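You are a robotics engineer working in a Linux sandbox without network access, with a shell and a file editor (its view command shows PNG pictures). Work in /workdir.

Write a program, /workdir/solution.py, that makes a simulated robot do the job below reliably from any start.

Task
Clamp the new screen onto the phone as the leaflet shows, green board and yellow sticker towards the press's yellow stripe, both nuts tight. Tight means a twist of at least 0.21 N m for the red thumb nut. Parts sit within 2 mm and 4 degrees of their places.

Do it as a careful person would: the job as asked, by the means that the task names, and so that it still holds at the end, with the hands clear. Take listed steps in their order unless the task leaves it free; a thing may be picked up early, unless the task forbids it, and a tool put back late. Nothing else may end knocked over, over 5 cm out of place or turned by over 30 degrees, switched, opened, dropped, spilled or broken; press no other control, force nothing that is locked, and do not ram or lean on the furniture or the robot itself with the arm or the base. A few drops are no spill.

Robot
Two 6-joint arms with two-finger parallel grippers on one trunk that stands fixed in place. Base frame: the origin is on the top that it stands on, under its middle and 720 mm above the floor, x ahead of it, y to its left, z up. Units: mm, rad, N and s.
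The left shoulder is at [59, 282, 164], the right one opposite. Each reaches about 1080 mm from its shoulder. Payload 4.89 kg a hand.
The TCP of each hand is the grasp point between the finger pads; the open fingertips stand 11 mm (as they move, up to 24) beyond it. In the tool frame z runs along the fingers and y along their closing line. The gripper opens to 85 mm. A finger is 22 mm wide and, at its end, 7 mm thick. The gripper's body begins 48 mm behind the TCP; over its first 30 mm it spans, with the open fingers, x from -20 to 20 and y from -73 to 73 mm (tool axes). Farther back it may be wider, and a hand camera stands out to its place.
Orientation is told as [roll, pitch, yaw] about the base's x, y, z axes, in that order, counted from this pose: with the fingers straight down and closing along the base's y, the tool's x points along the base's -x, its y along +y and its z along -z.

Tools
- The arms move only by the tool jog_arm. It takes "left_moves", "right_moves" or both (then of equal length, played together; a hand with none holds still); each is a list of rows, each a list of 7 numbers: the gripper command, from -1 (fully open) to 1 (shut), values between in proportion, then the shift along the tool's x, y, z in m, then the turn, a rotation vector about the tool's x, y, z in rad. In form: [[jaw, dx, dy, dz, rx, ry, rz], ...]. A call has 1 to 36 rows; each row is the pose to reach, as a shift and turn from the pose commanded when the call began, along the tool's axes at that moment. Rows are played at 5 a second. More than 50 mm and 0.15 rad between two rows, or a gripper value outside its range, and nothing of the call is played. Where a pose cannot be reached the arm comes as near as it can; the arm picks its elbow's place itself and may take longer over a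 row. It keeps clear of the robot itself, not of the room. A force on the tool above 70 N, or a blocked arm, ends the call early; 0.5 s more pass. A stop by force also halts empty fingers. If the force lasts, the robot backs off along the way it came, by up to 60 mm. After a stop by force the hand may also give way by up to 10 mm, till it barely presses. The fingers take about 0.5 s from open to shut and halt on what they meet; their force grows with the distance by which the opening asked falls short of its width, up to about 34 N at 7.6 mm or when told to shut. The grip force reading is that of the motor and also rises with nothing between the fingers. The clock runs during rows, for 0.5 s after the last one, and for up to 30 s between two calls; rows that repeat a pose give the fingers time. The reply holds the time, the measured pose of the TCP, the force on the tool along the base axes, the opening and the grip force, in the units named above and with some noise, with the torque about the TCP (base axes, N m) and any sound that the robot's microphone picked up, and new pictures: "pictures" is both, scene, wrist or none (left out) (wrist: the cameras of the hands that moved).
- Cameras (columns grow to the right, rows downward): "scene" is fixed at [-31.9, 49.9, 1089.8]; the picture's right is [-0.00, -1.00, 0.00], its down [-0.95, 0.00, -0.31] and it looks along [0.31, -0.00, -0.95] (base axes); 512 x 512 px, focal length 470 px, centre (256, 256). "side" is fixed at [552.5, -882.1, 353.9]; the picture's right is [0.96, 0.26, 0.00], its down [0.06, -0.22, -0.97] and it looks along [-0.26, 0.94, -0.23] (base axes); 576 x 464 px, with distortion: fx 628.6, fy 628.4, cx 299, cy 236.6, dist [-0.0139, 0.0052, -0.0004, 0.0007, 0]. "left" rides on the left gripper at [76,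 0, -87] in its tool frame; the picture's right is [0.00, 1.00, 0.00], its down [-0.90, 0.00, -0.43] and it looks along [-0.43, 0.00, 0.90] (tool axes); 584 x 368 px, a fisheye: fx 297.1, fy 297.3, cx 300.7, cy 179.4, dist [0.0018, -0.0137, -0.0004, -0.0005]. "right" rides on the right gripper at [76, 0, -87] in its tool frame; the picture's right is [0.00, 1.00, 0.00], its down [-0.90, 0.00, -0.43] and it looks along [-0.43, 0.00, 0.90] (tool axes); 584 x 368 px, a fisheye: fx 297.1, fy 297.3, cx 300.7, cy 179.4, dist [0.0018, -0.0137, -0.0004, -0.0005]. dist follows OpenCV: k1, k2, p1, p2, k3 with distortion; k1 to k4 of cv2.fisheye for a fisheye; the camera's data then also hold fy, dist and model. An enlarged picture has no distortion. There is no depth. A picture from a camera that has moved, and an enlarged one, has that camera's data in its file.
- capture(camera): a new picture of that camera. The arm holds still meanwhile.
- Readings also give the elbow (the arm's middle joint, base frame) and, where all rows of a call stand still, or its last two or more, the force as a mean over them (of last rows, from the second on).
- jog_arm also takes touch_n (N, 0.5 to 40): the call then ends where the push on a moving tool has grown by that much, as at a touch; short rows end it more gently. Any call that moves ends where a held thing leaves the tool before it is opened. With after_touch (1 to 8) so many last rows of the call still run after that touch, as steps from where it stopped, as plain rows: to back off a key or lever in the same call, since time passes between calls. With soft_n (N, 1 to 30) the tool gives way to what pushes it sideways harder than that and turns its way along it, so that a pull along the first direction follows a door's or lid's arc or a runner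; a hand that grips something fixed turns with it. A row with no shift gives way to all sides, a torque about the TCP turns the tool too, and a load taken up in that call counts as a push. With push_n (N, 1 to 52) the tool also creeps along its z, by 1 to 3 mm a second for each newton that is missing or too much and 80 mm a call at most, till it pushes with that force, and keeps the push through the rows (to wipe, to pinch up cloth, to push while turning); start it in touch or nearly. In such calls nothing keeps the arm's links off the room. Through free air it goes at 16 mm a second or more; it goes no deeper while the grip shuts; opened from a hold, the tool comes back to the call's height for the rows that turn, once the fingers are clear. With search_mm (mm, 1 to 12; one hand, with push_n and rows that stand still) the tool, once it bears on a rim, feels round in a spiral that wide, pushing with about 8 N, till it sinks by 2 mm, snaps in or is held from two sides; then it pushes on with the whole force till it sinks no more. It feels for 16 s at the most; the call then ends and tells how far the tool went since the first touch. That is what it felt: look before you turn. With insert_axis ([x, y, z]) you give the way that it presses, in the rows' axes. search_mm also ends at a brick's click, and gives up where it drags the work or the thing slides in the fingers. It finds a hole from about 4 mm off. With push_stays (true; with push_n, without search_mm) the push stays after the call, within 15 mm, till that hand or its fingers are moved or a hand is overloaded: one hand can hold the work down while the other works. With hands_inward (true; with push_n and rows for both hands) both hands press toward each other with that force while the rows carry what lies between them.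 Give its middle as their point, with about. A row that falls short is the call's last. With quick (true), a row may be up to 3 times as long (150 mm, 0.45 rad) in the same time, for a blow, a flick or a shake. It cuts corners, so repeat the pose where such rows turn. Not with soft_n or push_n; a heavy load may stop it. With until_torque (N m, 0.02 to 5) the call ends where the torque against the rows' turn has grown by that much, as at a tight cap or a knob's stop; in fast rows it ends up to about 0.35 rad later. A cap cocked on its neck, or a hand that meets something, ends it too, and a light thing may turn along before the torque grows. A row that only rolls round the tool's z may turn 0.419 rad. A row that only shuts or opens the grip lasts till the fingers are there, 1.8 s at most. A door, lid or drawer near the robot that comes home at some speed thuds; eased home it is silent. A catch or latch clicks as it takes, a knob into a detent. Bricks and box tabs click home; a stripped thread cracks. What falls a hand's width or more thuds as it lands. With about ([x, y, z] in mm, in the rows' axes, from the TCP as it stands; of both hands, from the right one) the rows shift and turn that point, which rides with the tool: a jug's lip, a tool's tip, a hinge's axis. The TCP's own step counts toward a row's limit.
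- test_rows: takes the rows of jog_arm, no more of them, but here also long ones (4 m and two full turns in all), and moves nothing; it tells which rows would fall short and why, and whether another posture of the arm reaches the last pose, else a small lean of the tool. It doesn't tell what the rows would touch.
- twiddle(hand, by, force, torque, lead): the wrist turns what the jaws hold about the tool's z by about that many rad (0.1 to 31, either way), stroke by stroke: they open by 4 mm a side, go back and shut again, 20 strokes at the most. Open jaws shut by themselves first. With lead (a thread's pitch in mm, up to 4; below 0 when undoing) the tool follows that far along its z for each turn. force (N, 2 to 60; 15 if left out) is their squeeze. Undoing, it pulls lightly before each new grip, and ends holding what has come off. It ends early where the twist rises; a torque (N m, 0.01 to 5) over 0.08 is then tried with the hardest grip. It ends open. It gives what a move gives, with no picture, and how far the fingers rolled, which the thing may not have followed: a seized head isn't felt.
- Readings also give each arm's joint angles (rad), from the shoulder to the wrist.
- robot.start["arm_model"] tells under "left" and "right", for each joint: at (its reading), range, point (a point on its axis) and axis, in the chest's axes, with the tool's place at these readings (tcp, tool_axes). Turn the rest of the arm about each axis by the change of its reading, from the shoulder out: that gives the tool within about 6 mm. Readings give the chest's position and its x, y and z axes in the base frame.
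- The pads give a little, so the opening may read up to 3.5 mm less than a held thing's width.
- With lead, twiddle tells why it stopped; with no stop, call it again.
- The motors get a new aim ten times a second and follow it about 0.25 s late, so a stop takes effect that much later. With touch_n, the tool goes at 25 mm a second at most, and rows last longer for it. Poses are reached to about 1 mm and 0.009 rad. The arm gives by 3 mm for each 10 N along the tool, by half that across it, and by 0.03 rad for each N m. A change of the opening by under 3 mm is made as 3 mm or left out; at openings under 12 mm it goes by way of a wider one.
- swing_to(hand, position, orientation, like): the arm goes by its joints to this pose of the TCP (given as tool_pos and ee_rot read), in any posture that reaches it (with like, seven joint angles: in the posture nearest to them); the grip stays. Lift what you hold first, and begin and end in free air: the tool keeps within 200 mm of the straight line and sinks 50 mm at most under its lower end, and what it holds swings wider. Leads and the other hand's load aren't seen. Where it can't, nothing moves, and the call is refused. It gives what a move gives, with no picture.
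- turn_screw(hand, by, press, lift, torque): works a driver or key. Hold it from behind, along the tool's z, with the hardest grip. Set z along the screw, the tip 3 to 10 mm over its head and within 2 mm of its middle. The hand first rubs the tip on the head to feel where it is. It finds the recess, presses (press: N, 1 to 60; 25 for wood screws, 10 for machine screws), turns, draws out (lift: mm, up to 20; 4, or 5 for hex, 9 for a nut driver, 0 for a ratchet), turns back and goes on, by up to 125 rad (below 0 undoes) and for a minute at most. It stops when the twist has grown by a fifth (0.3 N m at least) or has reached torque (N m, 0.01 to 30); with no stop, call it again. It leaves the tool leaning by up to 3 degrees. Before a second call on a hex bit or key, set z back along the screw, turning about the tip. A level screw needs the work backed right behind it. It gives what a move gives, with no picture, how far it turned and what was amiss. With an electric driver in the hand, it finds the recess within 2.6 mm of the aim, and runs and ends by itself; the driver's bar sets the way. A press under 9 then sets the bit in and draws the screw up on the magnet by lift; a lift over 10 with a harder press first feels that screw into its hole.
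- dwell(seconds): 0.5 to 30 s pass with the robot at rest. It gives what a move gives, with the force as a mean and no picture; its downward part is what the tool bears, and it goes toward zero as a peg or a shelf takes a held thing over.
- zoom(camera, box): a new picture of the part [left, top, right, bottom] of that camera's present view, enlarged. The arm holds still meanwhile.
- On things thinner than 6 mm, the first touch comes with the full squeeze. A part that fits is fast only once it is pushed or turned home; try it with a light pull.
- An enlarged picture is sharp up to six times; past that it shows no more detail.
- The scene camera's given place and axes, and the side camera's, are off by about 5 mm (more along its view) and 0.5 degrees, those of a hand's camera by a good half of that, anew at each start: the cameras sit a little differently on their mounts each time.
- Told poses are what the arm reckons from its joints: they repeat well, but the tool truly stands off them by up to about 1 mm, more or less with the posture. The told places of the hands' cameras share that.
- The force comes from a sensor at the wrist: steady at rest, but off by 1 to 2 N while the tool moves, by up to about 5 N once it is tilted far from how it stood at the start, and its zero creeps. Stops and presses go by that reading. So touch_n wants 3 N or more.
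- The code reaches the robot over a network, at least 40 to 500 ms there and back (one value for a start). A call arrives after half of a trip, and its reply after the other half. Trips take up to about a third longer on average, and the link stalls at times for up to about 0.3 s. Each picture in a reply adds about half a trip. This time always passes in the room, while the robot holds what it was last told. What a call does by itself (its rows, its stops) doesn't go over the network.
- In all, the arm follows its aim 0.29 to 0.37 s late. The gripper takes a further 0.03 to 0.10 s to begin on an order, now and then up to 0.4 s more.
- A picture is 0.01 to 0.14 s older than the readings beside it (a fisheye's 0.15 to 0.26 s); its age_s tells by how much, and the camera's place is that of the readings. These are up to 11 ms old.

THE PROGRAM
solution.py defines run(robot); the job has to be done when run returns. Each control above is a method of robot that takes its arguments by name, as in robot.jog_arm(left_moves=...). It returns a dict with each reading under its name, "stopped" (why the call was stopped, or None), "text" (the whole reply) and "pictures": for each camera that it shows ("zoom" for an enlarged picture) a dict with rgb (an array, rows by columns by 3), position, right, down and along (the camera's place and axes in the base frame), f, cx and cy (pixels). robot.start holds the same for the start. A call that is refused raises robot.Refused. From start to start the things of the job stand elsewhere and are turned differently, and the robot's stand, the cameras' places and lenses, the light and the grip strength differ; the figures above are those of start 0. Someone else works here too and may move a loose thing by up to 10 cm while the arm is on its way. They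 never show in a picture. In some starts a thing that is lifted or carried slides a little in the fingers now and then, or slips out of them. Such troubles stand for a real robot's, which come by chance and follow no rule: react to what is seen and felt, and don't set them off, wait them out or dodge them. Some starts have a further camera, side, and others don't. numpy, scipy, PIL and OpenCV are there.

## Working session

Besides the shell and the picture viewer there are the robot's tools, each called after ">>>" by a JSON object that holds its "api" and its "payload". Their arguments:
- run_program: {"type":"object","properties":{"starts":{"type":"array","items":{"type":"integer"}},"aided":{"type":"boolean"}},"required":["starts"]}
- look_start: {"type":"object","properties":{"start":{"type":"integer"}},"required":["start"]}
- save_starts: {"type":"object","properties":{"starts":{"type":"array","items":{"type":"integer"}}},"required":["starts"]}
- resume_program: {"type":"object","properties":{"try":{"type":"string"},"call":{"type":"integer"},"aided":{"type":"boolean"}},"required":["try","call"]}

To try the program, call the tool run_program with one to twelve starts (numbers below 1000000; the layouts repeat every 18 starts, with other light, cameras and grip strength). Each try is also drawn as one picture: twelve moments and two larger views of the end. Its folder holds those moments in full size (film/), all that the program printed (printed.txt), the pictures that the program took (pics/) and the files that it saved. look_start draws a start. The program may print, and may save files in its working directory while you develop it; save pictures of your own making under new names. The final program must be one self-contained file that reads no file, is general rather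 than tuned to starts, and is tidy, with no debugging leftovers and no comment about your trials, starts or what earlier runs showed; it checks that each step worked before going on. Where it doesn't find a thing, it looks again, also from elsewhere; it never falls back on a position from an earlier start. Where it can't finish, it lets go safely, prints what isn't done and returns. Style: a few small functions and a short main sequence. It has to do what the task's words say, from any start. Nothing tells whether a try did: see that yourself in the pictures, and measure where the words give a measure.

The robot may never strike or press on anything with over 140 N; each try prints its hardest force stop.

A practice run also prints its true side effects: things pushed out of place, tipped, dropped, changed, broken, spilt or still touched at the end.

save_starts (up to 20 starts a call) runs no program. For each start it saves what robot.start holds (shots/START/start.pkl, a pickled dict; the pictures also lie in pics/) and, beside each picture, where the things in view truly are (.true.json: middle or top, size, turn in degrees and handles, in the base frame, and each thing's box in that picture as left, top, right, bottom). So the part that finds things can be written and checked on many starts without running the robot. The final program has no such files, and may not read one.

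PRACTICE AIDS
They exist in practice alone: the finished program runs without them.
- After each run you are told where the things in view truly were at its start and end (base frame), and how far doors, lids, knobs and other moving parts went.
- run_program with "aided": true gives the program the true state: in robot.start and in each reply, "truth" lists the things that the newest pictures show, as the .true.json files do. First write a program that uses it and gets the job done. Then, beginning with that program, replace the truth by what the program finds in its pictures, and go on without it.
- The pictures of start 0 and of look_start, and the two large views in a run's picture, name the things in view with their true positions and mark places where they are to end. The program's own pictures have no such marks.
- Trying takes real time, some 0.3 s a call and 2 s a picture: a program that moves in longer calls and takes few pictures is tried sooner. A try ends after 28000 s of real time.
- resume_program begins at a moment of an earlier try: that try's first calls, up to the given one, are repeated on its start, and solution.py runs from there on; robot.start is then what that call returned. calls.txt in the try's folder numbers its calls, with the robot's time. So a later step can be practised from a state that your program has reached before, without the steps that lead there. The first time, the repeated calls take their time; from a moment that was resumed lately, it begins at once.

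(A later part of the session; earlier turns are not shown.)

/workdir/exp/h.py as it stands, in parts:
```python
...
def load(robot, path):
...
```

```bash
cd /workdir && cat src/d_job.py
```

```text
# ---------------------------------------------------------------- the job

HOVER = 135.0  # TCP height from which things are looked at; what is held then clears the studs
HIGH = 370.0  # TCP height that clears the leaflets
LYING = (8, 8, 1, 0.02, 0.02, 0.15)  # how well a spotted thing's pose is known
HELD = (3, 1, 2, 0.01, 0.08, 0.02)  # how a thing may shift in the fingers
SEATED = (1, 1, 3, 0.03, 0.03, 0.03)  # how a thing may lie off its seat
SUPPORT = 0.45  # the share of a thing's outlines that a picture must bear out
TWIST = 0.32  # N m


def outline(thing, place):
    return moved(place, slab(thing.length, thing.width, 6 if thing.ways else thing.width / 2, [0, thing.height]))


def alike(thing, seen, other):
    """Of the poses in which a symmetrical thing looks as seen, the one nearest to other."""
    turn = numbers(inv(seen) @ other)[5]
    if thing.ways:
        turn = round(turn * thing.ways / (2 * np.pi)) * 2 * np.pi / thing.ways
    return seen @ pose(yaw=turn)


def flat(place):
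    x, y, _, _, _, yaw = numbers(place)
    return pose(x, y, yaw=yaw)


def apart(one, other):
    return norm(one[:2, 3] - other[:2, 3])


def grip_height(thing):
    return fingertips(thing.width) + 0.2 * thing.height


def fmt(m):  # DBG
    n = numbers(m)  # DBG
    return f"[{n[0]:.2f} {n[1]:.2f} {n[2]:.2f} | {np.degrees(n[3]):.2f} {np.degrees(n[4]):.2f} {np.degrees(n[5]):.2f}]"  # DBG


class Job:
    def __init__(self, robot):
        self.robot = robot
        self.arms = [Arm(robot, side) for side in ("left", "right")]
        self.arm = None
        self.press = pose(260, 0, 0)
        self.placed = []  # (thing, its seat in the press's frame)
        self.thing = self.held = None  # what the working hand holds, and its pose in that hand
        self.overviews = []
        self.emptied = []  # places that things have left since the overviews were taken
        self.to_tall = None

    # ---- getting about

    def go(self, goal, arm=None):
        arm = arm or self.arm
        if not arm.play(arm.route(goal, raised(self.press, HOVER))):
            raise Trouble(f"the {arm.side} arm could not get through")

    def rise(self):
        """Lift the hand straight up to the height that it travels at."""
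        arm = self.arm
        arm.move(raised(arm.aim, max(HOVER - arm.aim[2, 3], 0)), 25)

    def park(self, arm):
        """Fold an arm back behind its shoulder, where the other arm can reach past it."""
        self.go(arm.from_polar(330, arm.outward * 2.2, HIGH), arm)

    def use(self, arm):
        """Bring this arm out over the middle of the bench, and the other one away."""
        if arm is not self.arm:
            if self.arm:
                self.park(self.arm)
            self.arm = arm
            self.go(arm.from_polar(*arm.polar(self.press)[:2], HIGH))

    def survey(self):
        """Two wide pictures of the bench from the working arm, looking out and looking back."""
        arm, views = self.arm, []
        for x, yaw in ((350, 0), (250, -arm.outward * 0.9 * np.pi)):
            self.go(pose(x, arm.outward * 120, HIGH, yaw=yaw))
            views.append(arm.look())
        return views

    def scene(self):
        return View(self.robot.capture(camera="scene")["pictures"]["scene"])

    # ---- the press

    def start(self):
        """Survey the bench, and measure the press and each hand camera's mount."""
        self.park(self.arms[1])
        for arm in self.arms:
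            self.use(arm)
            for _ in range(3):
                views = self.survey()
                self.spot_press(views)
                if self.calibrate(views):
                    break
            else:
                raise Trouble("the press could not be measured")
            self.overviews += views
        taken = self.taken_up()
        paint(taken, moved(self.press, slab(PLATE.length + 30, PLATE.width + 30, 0, [0])), 0)
        tall = cv2.morphologyEx(taken, cv2.MORPH_OPEN, np.ones((37, 37)))
        self.to_tall = distance_to(cv2.dilate(tall, np.ones((15, 15))) & taken)

    def taken_up(self):
        """A mask of the bench where no overview shows bare mat."""
        return (sum(view.colours(0)["mat"] for view in self.overviews) == 0).astype(np.uint8)

    def spot_press(self, views):
        """Place the press roughly, by its plate or else by the top of the stack on it."""
        thing, seat = ([(PLATE, np.eye(4))] + [entry for entry in self.placed if entry[0].ways])[-1]
        found = [hit for view in views for hit in spot(view, thing, seat[2, 3])]
        found = found or spot(self.scene(), thing, seat[2, 3])
        if not found:
            raise Trouble("the press is nowhere to be seen")
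        self.press = alike(thing, max(found, key=lambda hit: hit[0])[1], self.press @ seat) @ inv(seat)

    def calibrate(self, earlier):
        """Fit the press and the camera's mount together, to views from four sides."""
        arm, press, views = self.arm, self.press, []
        stands = [press @ pose(x, 0, HOVER, yaw=yaw)
                  for x, yaw in ((-15, 0), (15, np.pi), (50, np.pi / 2), (-50, -np.pi / 2))]
        for stand in sorted(stands, key=lambda place: arm.polar(place)[5]):
            if abs(arm.polar(stand)[5]) < 2.95:
                self.go(stand)
                views.append(arm.look(outline(PLATE, press)))
                press, support, change = fit(views, EMPTY_PRESS, press, (8, 8, 0.01, 0.004, 0.004, 0.1), 12,
                                             camera_spread=(3, 3, 6, 0.006, 0.006, 0.006))
                print("cal", arm.side, fmt(press), round(support, 2), fmt(arm.mount @ change))  # DBG
                if support < 0.6:
                    return False
                press[2, 3], arm.mount = 0, arm.mount @ change
                for view in views + earlier:
                    view.camera = view.camera @ change
        self.press = flat(press)
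        return True

    def covers(self):
        """The solids that may hide the press from the hand camera."""
        things = [(thing, self.press @ seat) for thing, seat in self.placed]
        if self.thing:
            things.append((self.thing, self.arm.pose @ self.held))
        return self.arm.fingers() + [outline(*entry) for entry in things]

    def fit_press(self, view, shift):
        """The press's pose in a picture, if it lies within shift (mm) of where it was."""
        press, support, _ = fit([view.behind(self.covers())], EMPTY_PRESS, self.press,
                                (shift / 2, shift / 2, 0.4, 0.002, 0.002, shift / 200), shift + 1)
        print("  press", fmt(inv(self.press) @ press), round(support, 2))  # DBG
        return press if support > 0.6 else None

    def measure_press(self, stand):
        """Measure the press from this hand pose in its own frame, following it if it has moved."""
        for attempt in range(4):
            self.go(self.press @ stand)
            view = self.arm.look(outline(PLATE, self.press))
            press = self.fit_press(view, 10 if attempt else 5)
            if press is not None:
                shift, self.press = apart(press, self.press), flat(press)
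                if shift < 3:
                    return view
            elif attempt:
                self.spot_press(self.survey())
        raise Trouble("the press could not be measured")

    # ---- picking a part up

    def sightings(self, thing):
        """Places where the thing may lie, each with its picture; then new pictures are taken."""
        yield from self.spotted(thing, self.overviews)
        self.overviews, self.emptied = [], []
        for arm in sorted(self.arms, key=lambda arm: arm is not self.arm):
            self.use(arm)
            views = self.survey()
            self.overviews += views
            yield from self.spotted(thing, views)
        yield from self.spotted(thing, [self.scene()])

    def spotted(self, thing, views):
        found = [(score, place, view) for view in views for score, place in spot(view, thing)]
        tried = list(self.emptied)
        for score, place, view in sorted(found, key=lambda hit: -hit[0]):
            if self.loose(place) and all(apart(place, other) > 25 for other in tried):
                tried.append(place)
                print("  sighting", fmt(place), round(score, 2))  # DBG
                yield place, view

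    def loose(self, place):
        """Whether a part at this place would be neither in the press nor in something big."""
        on_press = (abs(moved(inv(self.press), place[:3, 3])[:2]) < [PLATE.length / 2, PLATE.width / 2]).all()
        return at(self.to_tall, place[:3, 3])[0] > 8 and not on_press

    def grips(self, arm, thing, place, view):
        """Hand poses that grip the thing, those with most room about them first."""
        to_any = distance_to(cv2.morphologyEx(1 - view.colours(0)["mat"], cv2.MORPH_OPEN, np.ones((2, 2))))
        studs = moved(self.press, np.array([[x, 0, 0] for x in STUDS]))[:, :2]
        ranked = []
        for shift in (0, 15, -15, 30, -30, 48, -48) if thing.ways else (0,):
            for yaw in np.arange(0, 2 * np.pi, np.pi if thing.ways else np.pi / 12):
                grip = place @ pose(shift, 0, grip_height(thing), yaw=yaw)
                fingers = moved(grip, slab(22, thing.width + 28, 0, [0]))
                body = moved(grip, np.array([[0, 66, 0], [0, -66, 0], [-85, 0, 0]]))
                twist = arm.polar(grip)[5]
                cost = (abs(shift) / 3 + abs(twist) + 2 * abs(twist - arm.polar(arm.aim)[5])
                        + 3 * (5 - at(to_any, fingers)).clip(0).sum()
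                        + 0.5 * (35 - at(self.to_tall, body)).clip(0).sum()
                        + 2 * (28 - norm(body[:2, None, :2] - studs, axis=2)).clip(0).sum())
                if abs(twist) < 2.9:
                    ranked.append((cost, grip))
        return [grip for _, grip in sorted(ranked, key=lambda pair: pair[0])]

    def can_reach(self, goal):
        above = raised(goal, HOVER - goal[2, 3])
        return self.arm.reaches(self.arm.route(above, raised(self.press, HOVER)) + line(above, goal))

    def plan_grip(self, thing, place, view):
        """Choose the arm and a grip that it can reach."""
        def effort(arm):
            distance = arm.polar(place)[0]
            return distance - 150 * (arm is self.arm) + 1000 * (distance < 290)

        for arm in sorted(self.arms, key=effort):
            self.use(arm)
            for grip in self.grips(arm, thing, place, view)[:16]:
                if self.can_reach(grip):
                    return grip
        return None

    def approach(self, thing, place, view):
        """Close in on a sighting, looking again on the way. Returns the thing's pose and the grip."""
        for _ in range(5):
            grip = self.plan_grip(thing, place, view)
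            if grip is None:
                return None
            arm = self.arm
            arm.opening = thing.width + 14
            self.go(raised(grip, HOVER - grip[2, 3]))
            view = arm.look()
            fits = [fit([view], thing, guess, LYING, reach)[:2] for _, guess in spot(view, thing, place[2, 3])
                    if apart(guess, place) < 160 and self.loose(guess) for reach in (3, 8)]
            print("  hover", arm.side, [(fmt(p), float(round(s, 2))) for p, s in fits if s > 0.3])  # DBG
            seen, support = max(fits, key=lambda hit: hit[1] - apart(hit[0], place) / 500, default=(place, 0))
            if support < SUPPORT:
                return None
            seen = alike(thing, seen, place)
            change, hold, place = numbers(inv(place) @ seen), inv(place) @ grip, seen
            if norm(change[:2]) > 12 or abs(change[5]) > 0.15:
                continue
            arm.move(raised(place @ hold, 35))
            seen, support, _ = fit([arm.look(outline(thing, place))], thing, place, LYING, 3)
            print("  low", fmt(seen), round(support, 2))  # DBG
            if support > SUPPORT + 0.1:
                seen = alike(thing, seen, place)
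                return seen, seen @ hold
            self.rise()
        return None

    def pick(self, thing):
        """Find the thing, grip it and lift it."""
        for sighting, view in self.sightings(thing):
            found = self.approach(thing, sighting, view)
            if found:
                break
        else:
            raise Trouble(f"the {thing.name} was not found")
        arm, (place, grip) = self.arm, found
        self.emptied += [sighting, place]
        if not (arm.move(raised(grip, 20)) and arm.move(grip, 4, touch_n=6)):
            raise Trouble(f"the fingers met something beside the {thing.name}")
        arm.jaws(0)
        self.thing, self.held = thing, inv(arm.pose) @ place
        if not thing.ways:
            self.held = alike(thing, self.held, np.eye(4))
        print("  grip", fmt(self.held), arm.read("gripper_width"), arm.read("grip_force"), arm.read("contact_force"))  # DBG
        self.in_hand()
        away = 25 * grip[:2, 3] / norm(grip[:2, 3]) * (norm(grip[:2, 3]) < 150)  # from the camera's post
        low = raised(arm.aim, 22)
        arm.play(line(arm.aim, low, 12) + line(low, pose(*away) @ low))
        self.rise()

    # ---- carrying a part and putting it in

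    def holds(self):
        return self.thing and -5 < self.arm.read("gripper_width") - self.thing.width < 3

    def in_hand(self):
        """Measure the held thing's pose in the hand anew. Returns the picture."""
        arm, thing = self.arm, self.thing
        if not self.holds():
            raise Trouble(f"the {thing.name} is not in the fingers")
        view = arm.look(outline(thing, arm.pose @ self.held))
        pivot = pose(z=-fingertips(thing.width) + 2)
        slides = [pivot @ pose(x, 0, z, 0, pitch) @ inv(pivot)
                  for pitch in (0, 0.15, -0.15, 0.35, -0.35) for x, z in ((0, 0), (4, 0), (-4, 0), (0, -3))]
        best, most = None, 0.0
        for slide in slides:
            seen, support, _ = fit([view], thing, arm.pose @ slide @ self.held, HELD, 2 + thing.length / 50,
                                   squeeze=0.05 if "pad" in thing.name else 1e-6)
            if support > most + 0.03:
                best, most = seen, support
            if most > 0.7:
                break
        if most < SUPPORT:
            raise Trouble(f"the {thing.name} does not show in the fingers as it should")
        self.held = alike(thing, inv(arm.pose) @ best, self.held)
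        print("  in hand", fmt(self.held), round(most, 2), arm.read("gripper_width"), "" if slide is slides[0] else "multi")  # DBG
        return view

    def choose_seat(self, x, z):
        """The held thing's seat, turned the way that suits the wrist if it fits more ways than one."""
        def effort(seat):
            twist = self.arm.polar(self.press @ seat @ inv(self.held))[5]
            return abs(twist - self.arm.polar(self.arm.aim)[5]) + 10 * (abs(twist) > 2.6)

        if not self.thing.ways:
            return pose(x, 0, z, yaw=np.pi * (x < 0))
        return min([pose(x, 0, z, yaw=np.pi * way) for way in range(self.thing.ways)], key=effort)

    def put(self, x, z):
        """Lower the held thing onto its seat; it stays in the fingers. Returns the seat."""
        arm, thing = self.arm, self.thing
        if abs(self.held[0, 3]) > 33:
            raise Trouble(f"the {thing.name} is held too near its end")
        seat = self.choose_seat(x, z)
        rim = (BRACKET_TOP if z < BRACKET_TOP else STUD_TOP) - z
        depth = THREAD if thing is NUT else 0.0
        self.measure_press(pose(0, 55, HOVER) @ flat(seat @ inv(self.held)))
        self.in_hand()
        arm.move(self.press @ seat @ pose(z=HOVER - z + self.held[2, 3]) @ inv(self.held))
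        for nudge in ((0, 0), (0, 0), (1, 0), (-1, 0), (0, 1), (0, -1)):
            arm.move(self.press @ seat @ pose(z=rim + 6) @ inv(self.held), 15)
            view = self.in_hand()
            press = self.fit_press(view, 1) if z < BRACKET_TOP else None
            place = (self.press if press is None else press) @ seat
            arm.move(place @ pose(*nudge, rim + 2) @ inv(self.held))
            print("  before", fmt(inv(place) @ arm.pose @ self.held), arm.read("contact_force"))  # DBG
            free = arm.move(place @ pose(*nudge, depth - 1) @ inv(self.held), 1.5, touch_n=8 if thing.ways else 4)
            self.in_hand()
            off = inv(place) @ arm.pose @ self.held
            print("  down", free, fmt(off), arm.read("contact_force"), arm.read("torque"))  # DBG
            if outline(thing, off)[:, 2].max() < depth + thing.height + 1.6:
                return seat
            arm.move(raised(arm.aim, rim + 6 - off[2, 3]), 8)
        raise Trouble(f"the {thing.name} did not go into its place")

    def release(self):
        self.arm.jaws(self.thing.width + 12)
        self.thing = self.held = None
        self.rise()

    def lay_down(self):
        """Put what the hand holds on a bare part of the mat."""
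        arm, thing = self.arm, self.thing
        room = distance_to(self.taken_up())
        spine = np.linspace(-1, 1, 5)[:, None] * [(thing.length - thing.width) / 2, 0, 0]
        places = [pose(x, y, yaw=yaw) for x in range(150, 430, 20) for y in range(-200, 300, 20)
                  for yaw in np.arange(4) * np.pi / 2 + numbers(self.press)[5]]
        places.sort(key=lambda place: apart(place, arm.aim) / 30 + abs(arm.polar(place @ inv(self.held))[5])
                    - min(at(room, moved(place, spine)).min() - thing.width / 2, 25))
        for place in places[:20]:
            goal = place @ inv(self.held)
            if self.can_reach(goal):
                self.go(raised(goal, HOVER - goal[2, 3]))
                arm.move(raised(goal, 35), 20)
                arm.move(raised(goal, -1), 3, touch_n=5)
                print("  laid", fmt(arm.pose @ self.held))  # DBG
                if (arm.pose @ self.held)[2, 3] < 4:
                    break
                self.rise()
        self.release()

    def let_go(self):
        """Leave the hand empty and above everything."""
        if self.arm:
            self.rise()
            if self.holds():
                self.lay_down()
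            self.thing = self.held = None

    def seen_on(self, thing, seat, spread=SEATED):
        """Look at a thing in the press. Returns how it lies off its seat."""
        arm = self.arm
        stand = inv(self.press) @ arm.aim
        self.measure_press(pose(z=HOVER) @ flat(stand) @ pose(-15))
        view = arm.look(outline(thing, self.press @ seat)).behind(arm.fingers())
        seen, support = max((fit([view], thing, self.press @ seat @ pose(z=z), spread, 2)[:2] for z in (0, 3, 6)),
                            key=lambda hit: hit[1])
        off = alike(thing, inv(self.press @ seat) @ seen, np.eye(4))
        print("  seated", fmt(off), round(support, 2))  # DBG
        if support < SUPPORT:
            raise Trouble(f"the {thing.name} does not show in its place")
        return off

    def install(self, thing, x, z):
        """One step of the leaflet."""
        for attempts_left in range(5, -1, -1):
            try:
                self.pick(thing)
                seat = self.put(x, z)
                break
            except Trouble as trouble:
                print("  TROUBLE", trouble, self.arm.reply["stopped"])  # DBG
                if not attempts_left:
                    raise
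                self.let_go()
        if thing is NUT:
            self.twiddle(4.5 * 2 * np.pi, 0.05)
        self.release()
        self.placed.append((thing, seat))
        self.seen_on(thing, seat)

    # ---- the nuts

    def twiddle(self, by, torque):
        arm = self.arm
        arm.reply = self.robot.twiddle(hand=arm.side, by=by, torque=torque, lead=PITCH * np.sign(by))
        arm.aim, arm.opening = arm.pose, NUT.width + 12
        print("  twiddle", by, torque, fmt(inv(self.press) @ arm.pose), arm.reply["time"], arm.reply["text"].split("chest axes")[1].split("\n")[1:])  # DBG

    def tighten(self):
        pass


def run(robot):
    job = Job(robot)
    try:
        job.start()
        for thing, x, z in STEPS:
            print("=====", thing.name, job.arm.reply["time"])  # DBG
            job.install(thing, x, z)
        job.tighten()
    except (Trouble, robot.Refused) as trouble:
        print("Not done:", trouble)
        job.let_go()
```

```bash
cd /workdir && cat exp/h.py exp/nutlib.py exp/e9.py exp/e8.py; ls runs; cat runs/022*/printed.txt | cut -c1-260 | head -120
```

```text
# ---- practice harness
import pickle, os


KNOWN = {"stopped", "text", "time", "pictures", "truth", "fingers rolled", "strokes", "zoom", "capture", "taken", "enlarged"}


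class Counting:
    def __init__(self, robot, count=0):
        self._robot, self.count = robot, count
        self.start, self.Refused = robot.start, robot.Refused

    def __getattr__(self, name):
        def call(**kw):
            self.count += 1
            reply = getattr(self._robot, name)(**kw)
            if reply.get("stopped") and "asked" not in reply["stopped"]:
                print("  STOP", self.count, name, reply["stopped"])
            for key in reply:
                if name not in ("zoom", "capture", "test_rows") and key not in KNOWN and not key.startswith(("left_", "right_", "chest", "left joints", "right joints")):
                    print("  KEY", self.count, name, key, str(reply[key])[:200])
            return reply
        return call


def save(job, name):
    robot = job.robot
    job.robot = job.arms[0].robot = job.arms[1].robot = None
    views = job.overviews
    job.overviews = [(v.data, v.camera) for v in views]
    state = dict(job.__dict__); state["arms"] = [a.__dict__ for a in job.arms]; state["arm"] = job.arms.index(job.arm)
    state["placed"] = [(t.name, s) for t, s in job.placed]; state["thing"] = job.thing and job.thing.name
    pickle.dump((robot.count, state), open(f"state_{name}.pkl", "wb"))
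    job.overviews = views
    job.robot = job.arms[0].robot = job.arms[1].robot = robot
    print("saved", name, "at call", robot.count)


def load(robot, path):
    count, state = pickle.load(open(path, "rb"))
    robot = Counting(robot, count)
    job = Job.__new__(Job); job.__dict__.update(state); job.robot = robot
    things = {t.name: t for t, _, _ in STEPS}
    job.arms = []
    for d in state["arms"]:
        a = Arm.__new__(Arm); a.__dict__.update(d); a.robot = robot; job.arms.append(a)
    job.arm = job.arms[state["arm"]]
    job.overviews = [View(*v) for v in state["overviews"]]
    job.placed = [(things[n], s) for n, s in state["placed"]]; job.thing = things.get(state["thing"])
    return job


_install, _tighten, _run = Job.install, Job.tighten, run


def install(self, *a, **k):
    save(self, len(self.placed))
    return _install(self, *a, **k)


def tighten(self, *a, **k):
    save(self, len(self.placed))
    return _tighten(self, *a, **k)


Job.install, Job.tighten = install, tighten


def run(robot):
    _run(Counting(robot))

class Lab:
    def __init__(self, robot, path):
        self.job = load(robot, path); self.arm = self.job.arm; self.robot = self.job.robot
        self.places = {x: self.job.press @ pose(x, 0, 57.3) for x in (86, -86)}
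    def truth(self, reply=None):
        t = (reply or self.robot.capture(camera=self.arm.side)).get("truth") or []
        out = []
        for e in (t if isinstance(t, list) else t.get("things", t)):
            if "red thumb" in e["name"] or e["name"] == "screen press":
                out.append((e["centre"][1], e["yaw"]))
        return [y for _, y in sorted(out)]
    def rep(self, name, own=False):
        arm = self.arm
        print(name, "tw", round(np.degrees(arm.polar(arm.pose)[5]), 1), "z", arm.pose[2, 3], arm.read("contact_force"), arm.read("torque"), arm.read("gripper_width"), arm.read("grip_force"), self.truth(arm.reply if own else None), arm.reply["time"])
    def onto(self, x, twist=2.9):
        arm, job, place = self.arm, self.job, self.places[x]
        arm.opening = 42
        if apart(place, arm.aim) > 10:
            job.rise()
            job.go(arm.from_polar(*arm.polar(place)[:2], HOVER, twist=np.clip(arm.polar(arm.aim)[5], -2.8, 2.8)))
            arm.move(pose(*place[:2, 3], place[2, 3] + grip_height(NUT), yaw=numbers(arm.aim)[5]), 15)
        arm.roll(twist)
        view = arm.look(outline(NUT, place)).behind(arm.fingers())
        seen, support, _ = fit([view], NUT, place, (1, 1, 1, 0.003, 0.003, 0.01), 2)
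        self.places[x] = place = pose(*seen[:3, 3])
        print("nut", fmt(inv(job.press) @ place), round(support, 2))
        arm.move(place @ pose(z=grip_height(NUT), yaw=numbers(arm.aim)[5]))
    def twiddle(self, by, torque):
        arm = self.arm
        arm.reply = self.robot.twiddle(hand=arm.side, by=by, torque=torque, lead=PITCH * np.sign(by))
        arm.aim = arm.pose
        self.rep(f"twiddle {by} {torque}")
        print("    ", arm.reply["text"].split("chest axes")[1].split("\n")[1:])
    def steps(self, step, n, stop=9):
        arm = self.arm
        for k in range(n):
            arm.reply = self.robot.jog_arm(**{arm.side + "_moves": [[1, 0, 0, 0, 0, 0, step / 2]] + [[1, 0, 0, 0, 0, 0, step]] * 3}, pictures="wrist")
            self.rep("  step", True)
            if arm.read("torque")[2] > stop: break
        arm.aim = arm.pose
    def turn(self, by, step, torque, name="turn"):
        arm = self.arm
        t0 = arm.polar(arm.pose)[5]
        n = min(int(abs(by) / step) + 1, 36)
        arm.reply = self.robot.jog_arm(**{arm.side + "_moves": [[1, 0, 0, 0, 0, 0, by * k / n] for k in range(1, n + 1)]}, until_torque=torque)
        arm.aim = arm.pose
        self.rep(f"{name} {by} {torque} rolled {np.degrees(t0 - arm.polar(arm.pose)[5]):.1f} {'STOP' if arm.reply['stopped'] else ''}")
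        return bool(arm.reply["stopped"])
    def hold_test(self, x, torques=(0.12, 0.2, 0.3)):
        self.onto(x, 0); self.arm.jaws(0); self.rep("gripped")
        for t in torques:
            if not self.turn(-0.9, 0.025, t, "back"): break
        self.arm.jaws(42); self.rep("open")

def run(robot):
    lab = Lab(robot, "/workdir/runs/020_start0/state_even.pkl")
    arm, job = lab.arm, lab.job
    lab.places = {86: job.press @ pose(86, 0, 58.3), -86: job.press @ pose(-86, 0, 58.1)}
    for x in (86, -86, 86, -86):
        lab.onto(x, 0)
        lab.twiddle(9, 0.35)
    lab.hold_test(-86)
    lab.hold_test(86)

def run(robot):
    lab = Lab(robot, "/workdir/runs/020_start0/state_even.pkl")
    arm, job = lab.arm, lab.job
    lab.places = {86: job.press @ pose(86, 0, 58.3), -86: job.press @ pose(-86, 0, 58.3)}
    for x in (86, -86):
        lab.onto(x, 2.9); arm.jaws(0); arm.roll(-1.6); lab.rep("rolled"); arm.jaws(42)
        lab.places[x] = raised(lab.places[x], -0.9)
        lab.onto(x, 2.9); arm.jaws(0); lab.rep("gripped")
        lab.steps(0.2, 24, 0.25)
        t = arm.polar(arm.pose)[5]
        arm.jaws(42); lab.onto(x, -2.9); arm.jaws(0)
        arm.roll(2.9); lab.rep("undone"); arm.jaws(42)
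002_start17
003_start17
004_start17
005_start17
006_start14
009_start17
010_start17
011_start17
012_start17
013_start17
014_start17
015_start0
015_start13
015_start17
015_start6
016_start0
017_start0
018_start0
019_start0
020_start0
021_start0
022_start0
nut [85.37 0.12 58.29 | 0.00 0.00 -89.49] 0.78
twiddle 9 0.35 tw 23.4 z 86.2 [ 0.7  0.3 -0.2] [-0.06  0.1  -0.04] 42.4 0.1 [30.0, -91.0, -31.0] 854.4
     ['fingers rolled: 8.988', 'strokes: 5']
nut [-84.37 0.96 57.80 | 0.00 0.00 -89.49] 0.11
twiddle 9 0.35 tw 2.4 z 85.4 [ 0.6  0.2 -0.2] [-0.04  0.09 -0.04] 42.9 0.1 [24.0, -91.0, -32.0] 877.4
     ['fingers rolled: 0.873', 'strokes: 2', 'stopped: the twist at the wrist rose to the torque asked for']
nut [87.70 4.14 57.77 | 0.00 0.00 -89.49] 0.63
twiddle 9 0.35 tw -21.6 z 85.4 [ 0.5  0.3 -0.1] [-0.06  0.07 -0.04] 44.8 0.0 [25.0, -91.0, -32.0] 899.3
     ['fingers rolled: 0.244', 'strokes: 2', 'stopped: the twist at the wrist rose to the torque asked for']
nut [-83.64 5.43 57.72 | 0.00 0.00 -89.49] 0.72
twiddle 9 0.35 tw 0.3 z 85.1 [0.2 0.5 0. ] [-0.09  0.03 -0.04] 42.1 0.1 [24.0, -91.0, -32.0] 919.2
     ['fingers rolled: 0.0', 'strokes: 2', 'stopped: the twist at the wrist rose to the torque asked for']
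nut [-83.66 5.90 57.62 | 0.00 0.00 -89.49] 0.71
gripped tw -0.0 z 85.2 [-2.9 -1.   2.3] [-0.14  0.03 -0.05] 28.1 34.0 [24.0, -91.0, -32.0] 923.3
  KEY 392 jog_arm stopped in row 3 (right hand) the torque grew by the amount asked; the commanded pose is now the measured one
back -0.9 0.12 rolled -0.8 STOP tw 0.8 z 85.2 [ 1.  -0.4  0.2] [0.34 0.28 0.14] 28.1 33.8 [24.0, -91.0, -32.0] 924.4
  KEY 394 jog_arm stopped in row 3 (right hand) the torque grew by the amount asked; the commanded pose is now the measured one
back -0.9 0.2 rolled -1.1 STOP tw 1.8 z 85.2 [ 0.4 -0.3  1.5] [-0.14 -0.03  0.46] 27.5 33.9 [24.0, -91.0, -32.0] 925.6
  KEY 396 jog_arm stopped in row 3 (right hand) the torque grew by the amount asked; the commanded pose is now the measured one
back -0.9 0.3 rolled -0.5 STOP tw 2.4 z 85.1 [ 1.4  1.  -0.1] [-0.21  0.06  0.3 ] 27.5 33.8 [24.0, -91.0, -32.0] 926.9
open tw 1.8 z 85.1 [ 0.5  0.4 -0.3] [-0.08  0.08 -0.04] 42.1 0.1 [24.0, -91.0, -32.0] 928.5
nut [87.82 4.77 57.22 | 0.00 0.00 -89.49] 0.69
gripped tw -0.3 z 84.8 [-2.7  4.1  1.1] [-0.23 -0.2   0.03] 30.0 33.5 [24.0, -91.0, -32.0] 938.1
  KEY 408 jog_arm stopped in row 2 (right hand) the torque grew by the amount asked; the commanded pose is now the measured one
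back -0.9 0.12 rolled -0.6 STOP tw 0.3 z 84.8 [-0.2 -0.5  2.1] [0.   0.31 0.14] 30.0 33.0 [24.0, -91.0, -32.0] 939.1
  KEY 410 jog_arm stopped in row 3 (right hand) the torque grew by the amount asked; the commanded pose is now the measured one
back -0.9 0.2 rolled -0.9 STOP tw 1.2 z 84.7 [1.2 0.7 0.1] [-0.09  0.24  0.21] 30.0 33.5 [24.0, -91.0, -33.0] 940.3
  KEY 412 jog_arm stopped in row 3 (right hand) the torque grew by the amount asked; the commanded pose is now the measured one
back -0.9 0.3 rolled -0.6 STOP tw 1.8 z 84.7 [1.1 1.  0. ] [-0.15 -0.02  0.34] 30.0 33.6 [24.0, -91.0, -32.0] 941.6
open tw 1.0 z 84.6 [0.7 0.3 0.1] [-0.06  0.1  -0.03] 42.1 0.1 [24.0, -91.0, -32.0] 943.2
```

View /workdir/start0/pics/000_scene.png

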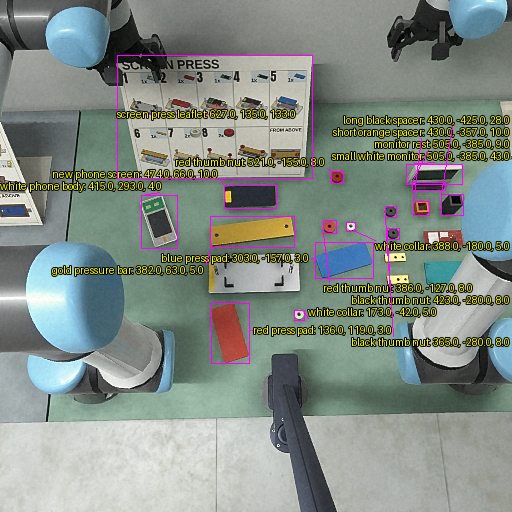

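```bash
cd /workdir && python3 - <<'E'
import json,glob
for s in (0,6,17,3):
    f=sorted(glob.glob(f'shots/{s}/**/*scene*.true.json',recursive=True))[0]
    t=json.load(open(f))
    t=t if isinstance(t,list) else t.get('things',t)
    for e in t:
        if any(k in e['name'] for k in ('screen','phone','pad','bar','collar','red thumb')): print(s,{k:v for k,v in e.items() if k!='box'})
E
grep -n -A14 "===== screen" runs/015_start0/printed.txt | cut -c1-220; grep -n -A24 "===== screen" runs/015_start17/printed.txt | cut -c1-220;  grep -n -A24 "===== screen" runs/015_start6/printed.txt | cut -c1-220
```

```text
0 {'name': 'red press pad', 'centre': [136.0, 119.0, 3.0], 'size': [128.0, 58.0, 6.0], 'yaw': 15.0, 'tilt': 0, 'foot_top_z': [0.0, 6.0]}
0 {'name': 'white phone body', 'centre': [415.0, 293.0, 4.0], 'size': [128.0, 58.0, 8.0], 'yaw': -160.0, 'tilt': 0, 'foot_top_z': [0.0, 8.0]}
0 {'name': 'new phone screen', 'centre': [474.0, 66.0, 10.0], 'size': [128.0, 58.0, 4.0], 'yaw': -89.0, 'tilt': 0, 'foot_top_z': [8.0, 12.0]}
0 {'name': 'blue press pad', 'centre': [303.0, -157.0, 3.0], 'size': [128.0, 58.0, 6.0], 'yaw': -74.0, 'tilt': 0, 'foot_top_z': [0.0, 6.0]}
0 {'name': 'gold pressure bar', 'centre': [382.0, 63.0, 5.0], 'size': [202.0, 50.0, 10.0], 'yaw': -84.0, 'tilt': 0, 'foot_top_z': [0.0, 10.0]}
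0 {'name': 'white collar', 'centre': [388.0, -180.0, 5.0], 'size': [22.0, 22.0, 9.0], 'yaw': 31.0, 'tilt': 0, 'foot_top_z': [0.0, 9.0]}
0 {'name': 'white collar', 'centre': [173.0, -42.0, 5.0], 'size': [22.0, 22.0, 9.0], 'yaw': 117.0, 'tilt': 0, 'foot_top_z': [0.0, 9.0]}
0 {'name': 'red thumb nut', 'centre': [521.0, -155.0, 8.0], 'size': [30.0, 30.0, 15.0], 'yaw': 83.0, 'tilt': 0, 'foot_top_z': [0.0, 15.0]}
0 {'name': 'red thumb nut', 'centre': [386.0, -127.0, 8.0], 'size': [30.0, 30.0, 15.0], 'yaw': -69.0, 'tilt': 0, 'foot_top_z': [0.0, 15.0]}
0 {'name': 'screen press leaflet', 'centre': [627.0, 135.0, 133.0], 'size': [420.0, 193.0, 265.0], 'yaw': -91.0, 'tilt': 0, 'foot_top_z': [0.0, 265.0]}
6 {'name': 'red press pad', 'centre': [174.0, 305.0, 3.0], 'size': [128.0, 58.0, 6.0], 'yaw': 120.0, 'tilt': 0, 'foot_top_z': [0.0, 6.0]}
6 {'name': 'white phone body', 'centre': [94.0, -58.0, 4.0], 'size': [128.0, 58.0, 8.0], 'yaw': 84.0, 'tilt': 0, 'foot_top_z': [0.0, 8.0]}
6 {'name': 'new phone screen', 'centre': [358.0, -91.0, 10.0], 'size': [128.0, 58.0, 4.0], 'yaw': -95.0, 'tilt': 0, 'foot_top_z': [8.0, 12.0]}
6 {'name': 'blue press pad', 'centre': [161.0, -192.0, 3.0], 'size': [128.0, 58.0, 6.0], 'yaw': 22.0, 'tilt': 0, 'foot_top_z': [0.0, 6.0]}
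6 {'name': 'gold pressure bar', 'centre': [350.0, 218.0, 5.0], 'size': [202.0, 50.0, 10.0], 'yaw': -152.0, 'tilt': 0, 'foot_top_z': [0.0, 10.0]}
6 {'name': 'white collar', 'centre': [144.0, 138.0, 5.0], 'size': [22.0, 22.0, 9.0], 'yaw': 122.0, 'tilt': 0, 'foot_top_z': [0.0, 9.0]}
6 {'name': 'white collar', 'centre': [25.0, -199.0, 5.0], 'size': [22.0, 22.0, 9.0], 'yaw': -74.0, 'tilt': 0, 'foot_top_z': [0.0, 9.0]}
6 {'name': 'red thumb nut', 'centre': [279.0, -145.0, 8.0], 'size': [30.0, 30.0, 15.0], 'yaw': -124.0, 'tilt': 0, 'foot_top_z': [0.0, 15.0]}
6 {'name': 'red thumb nut', 'centre': [429.0, -20.0, 8.0], 'size': [30.0, 30.0, 15.0], 'yaw': -16.0, 'tilt': 0, 'foot_top_z': [0.0, 15.0]}
6 {'name': 'screen press leaflet', 'centre': [571.0, -28.0, 133.0], 'size': [420.0, 193.0, 265.0], 'yaw': -91.0, 'tilt': 0, 'foot_top_z': [0.0, 265.0]}
6 {'name': 'keypad mobile leaflet', 'centre': [459.0, 740.0, 133.0], 'size': [420.0, 193.0, 265.0], 'yaw': -90.0, 'tilt': 0, 'foot_top_z': [0.0, 265.0]}
17 {'name': 'red press pad', 'centre': [81.0, 165.0, 3.0], 'size': [128.0, 58.0, 6.0], 'yaw': 88.0, 'tilt': 0, 'foot_top_z': [0.0, 6.0]}
17 {'name': 'white phone body', 'centre': [320.0, 259.0, 4.0], 'size': [128.0, 58.0, 8.0], 'yaw': -171.0, 'tilt': 0, 'foot_top_z': [0.0, 8.0]}
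17 {'name': 'new phone screen', 'centre': [454.0, 82.0, 10.0], 'size': [128.0, 58.0, 4.0], 'yaw': -88.0, 'tilt': 0, 'foot_top_z': [8.0, 12.0]}
17 {'name': 'blue press pad', 'centre': [218.0, -153.0, 3.0], 'size': [128.0, 58.0, 6.0], 'yaw': 0.0, 'tilt': 0, 'foot_top_z': [0.0, 6.0]}
17 {'name': 'gold pressure bar', 'centre': [373.0, -37.0, 5.0], 'size': [202.0, 50.0, 10.0], 'yaw': -95.0, 'tilt': 0, 'foot_top_z': [0.0, 10.0]}
17 {'name': 'white collar', 'centre': [176.0, -234.0, 5.0], 'size': [22.0, 22.0, 9.0], 'yaw': 42.0, 'tilt': 0, 'foot_top_z': [0.0, 9.0]}
17 {'name': 'white collar', 'centre': [124.0, 43.0, 5.0], 'size': [22.0, 22.0, 9.0], 'yaw': -21.0, 'tilt': 0, 'foot_top_z': [0.0, 9.0]}
17 {'name': 'red thumb nut', 'centre': [467.0, -206.0, 8.0], 'size': [30.0, 30.0, 15.0], 'yaw': -51.0, 'tilt': 0, 'foot_top_z': [0.0, 15.0]}
17 {'name': 'red thumb nut', 'centre': [369.0, -200.0, 8.0], 'size': [30.0, 30.0, 15.0], 'yaw': 36.0, 'tilt': 0, 'foot_top_z': [0.0, 15.0]}
17 {'name': 'screen press leaflet', 'centre': [623.0, -11.0, 133.0], 'size': [420.0, 193.0, 265.0], 'yaw': -91.0, 'tilt': 0, 'foot_top_z': [0.0, 265.0]}
3 {'name': 'red press pad', 'centre': [274.0, 212.0, 3.0], 'size': [128.0, 58.0, 6.0], 'yaw': 95.0, 'tilt': 0, 'foot_top_z': [0.0, 6.0]}
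3 {'name': 'white phone body', 'centre': [435.0, 291.0, 4.0], 'size': [128.0, 58.0, 8.0], 'yaw': 143.0, 'tilt': 0, 'foot_top_z': [0.0, 8.0]}
3 {'name': 'new phone screen', 'centre': [466.0, -11.0, 10.0], 'size': [128.0, 58.0, 4.0], 'yaw': -93.0, 'tilt': 0, 'foot_top_z': [8.0, 12.0]}
3 {'name': 'blue press pad', 'centre': [283.0, -194.0, 3.0], 'size': [128.0, 58.0, 6.0], 'yaw': -83.0, 'tilt': 0, 'foot_top_z': [0.0, 6.0]}
3 {'name': 'gold pressure bar', 'centre': [368.0, -21.0, 5.0], 'size': [202.0, 50.0, 10.0], 'yaw': -93.0, 'tilt': 0, 'foot_top_z': [0.0, 10.0]}
3 {'name': 'white collar', 'centre': [492.0, -148.0, 5.0], 'size': [22.0, 22.0, 9.0], 'yaw': -131.0, 'tilt': 0, 'foot_top_z': [0.0, 9.0]}
3 {'name': 'white collar', 'centre': [410.0, -265.0, 5.0], 'size': [22.0, 22.0, 9.0], 'yaw': 163.0, 'tilt': 0, 'foot_top_z': [0.0, 9.0]}
3 {'name': 'red thumb nut', 'centre': [412.0, -194.0, 8.0], 'size': [30.0, 30.0, 15.0], 'yaw': -14.0, 'tilt': 0, 'foot_top_z': [0.0, 15.0]}
3 {'name': 'red thumb nut', 'centre': [35.0, -89.0, 8.0], 'size': [30.0, 30.0, 15.0], 'yaw': 58.0, 'tilt': 0, 'foot_top_z': [0.0, 15.0]}
3 {'name': 'screen press leaflet', 'centre': [623.0, 48.0, 133.0], 'size': [420.0, 193.0, 265.0], 'yaw': -89.0, 'tilt': 0, 'foot_top_z': [0.0, 265.0]}
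3 {'name': 'screen rest', 'centre': [466.0, -11.0, 4.0], 'size': [96.0, 34.0, 8.0], 'yaw': -93.0, 'tilt': 0, 'foot_top_z': [0.0, 8.0]}
46:===== screen 263.6
47-saved 2 at call 104
48-  sighting [476.00 70.00 0.00 | 0.00 0.00 90.00] 0.91
49-  hover left [('[473.70 65.91 7.10 | 0.06 -0.50 90.74]', 1.0), ('[473.70 65.91 7.10 | 0.06 -0.51 90.75]', 1.0)]
50-  low [473.90 66.13 7.49 | 0.02 0.05 90.82] 0.87
51-  grip [-0.27 0.21 -21.11 | 0.30 0.05 -0.17] 58.1 33.9 [-0.2 -0.4  0.9]
52-  in hand [-0.54 -0.15 -19.87 | -0.50 -0.06 -0.19] 0.84 58.1 
53-  press [-0.38 0.37 0.15 | -0.02 0.01 -0.05] 0.9
54-  in hand [-0.58 -0.09 -19.84 | -0.77 -0.09 -0.23] 0.88 58.1 
55-  in hand [-0.55 -0.12 -19.81 | -0.84 -0.03 -0.18] 0.67 58.1 multi
56-  press [0.24 -0.27 0.07 | -0.03 0.01 0.03] 0.92
57-  before [0.06 0.23 9.92 | -0.12 0.08 -0.12] [ 0.  -0.4  0.4]
58-  in hand [-1.64 -0.12 -19.49 | -0.90 -0.59 -0.20] 0.61 58.1 multi
59-  down True [-1.53 -0.43 1.14 | -0.35 -0.48 -0.15] [-0.5 -0.4  4.4] [ 0.11 -0.13  0.03]
60-  in hand [-0.58 -0.11 -19.75 | -0.92 -0.01 -0.20] 0.66 58.1 multi
41:===== screen 271.2
42-saved 2 at call 96
43-  sighting [458.00 84.00 0.00 | 0.00 0.00 90.00] 0.88
44-  hover left [('[453.82 81.38 7.15 | -0.05 -0.50 91.40]', 0.95), ('[453.82 81.38 7.16 | -0.07 -0.50 91.40]', 0.95)]
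45-  low [453.53 81.71 7.93 | -0.10 -0.16 91.40] 0.82
46-  grip [1.34 1.38 -26.96 | 0.42 -0.39 -0.11] 0.0 11.5 [ 0.2  0.3 13.8]
47-  TROUBLE the screen is not in the fingers None
48-  STOP 105 jog_arm stopped in row 3 (left hand): the held thing left the tool; the commanded pose is now the measured one
49-  sighting [430.00 -430.00 0.00 | 0.00 0.00 90.00] 0.22
50-  hover right []
51-  sighting [476.00 84.00 0.00 | 0.00 0.00 85.00] 0.76
52-  hover right [('[476.59 80.27 6.68 | 17.91 -1.05 91.51]', 0.78), ('[473.17 79.33 15.89 | 0.10 3.52 90.77]', 0.5)]
53-  low [476.29 80.09 8.25 | 17.56 0.25 91.91] 0.67
54-  TROUBLE the fingers met something beside the screen stopped in row 4 (right hand): the force on the tool changed by as much as was asked; the commanded pose now lies on the row's line, as far along as the tool got
55-  sighting [476.00 84.00 0.00 | 0.00 0.00 85.00] 0.76
56-  hover right [('[476.49 80.42 6.67 | 17.81 -0.97 91.48]', 0.8), ('[472.88 79.52 16.18 | 0.02 3.14 90.78]', 0.56)]
57-  low [476.40 80.39 8.41 | 17.48 0.14 91.93] 0.66
58-  TROUBLE the fingers met something beside the screen stopped in row 4 (right hand): the force on the tool changed by as much as was asked; the commanded pose now lies on the row's line, as far along as the tool got
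59-  sighting [476.00 84.00 0.00 | 0.00 0.00 85.00] 0.77
60-  hover right [('[476.52 80.23 6.64 | 17.73 -1.03 91.56]', 0.78), ('[473.02 79.38 16.10 | -0.10 3.19 90.96]', 0.56)]
61-  low [476.32 80.28 8.53 | 17.47 0.13 91.90] 0.66
62-  TROUBLE the fingers met something beside the screen stopped in row 7 (right hand): the force on the tool changed by as much as was asked; the commanded pose now lies on the row's line, as far along as the tool got
63-  sighting [474.00 84.00 0.00 | 0.00 0.00 85.00] 0.77
64-  hover right [('[476.51 80.34 6.66 | 17.73 -1.08 91.48]', 0.78), ('[472.76 79.44 16.22 | -0.25 3.13 90.85]', 0.56)]
65-  low [476.31 80.12 8.52 | 17.53 0.22 91.91] 0.69
89:===== screen 461.6
90-saved 2 at call 215
91-  sighting [360.00 -90.00 0.00 | 0.00 0.00 85.00] 0.87
92-  hover right [('[358.25 -91.39 7.48 | -0.01 0.19 84.91]', 0.91), ('[358.25 -91.39 7.49 | 0.00 0.18 84.91]', 0.9)]
93-  low [358.28 -91.54 8.00 | 0.16 0.17 84.90] 0.86
94-  grip [1.03 -2.08 -27.76 | 1.47 0.29 -179.98] 27.6 29.0 [-2.3 -2.3 18.8]
95-  TROUBLE the screen is not in the fingers None
96-  TROUBLE the screen was not found None
97-  TROUBLE the screen was not found None
98-  TROUBLE the screen was not found None
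99-  TROUBLE the screen was not found None
100-  TROUBLE the screen was not found None
101-Not done: the screen was not found
```

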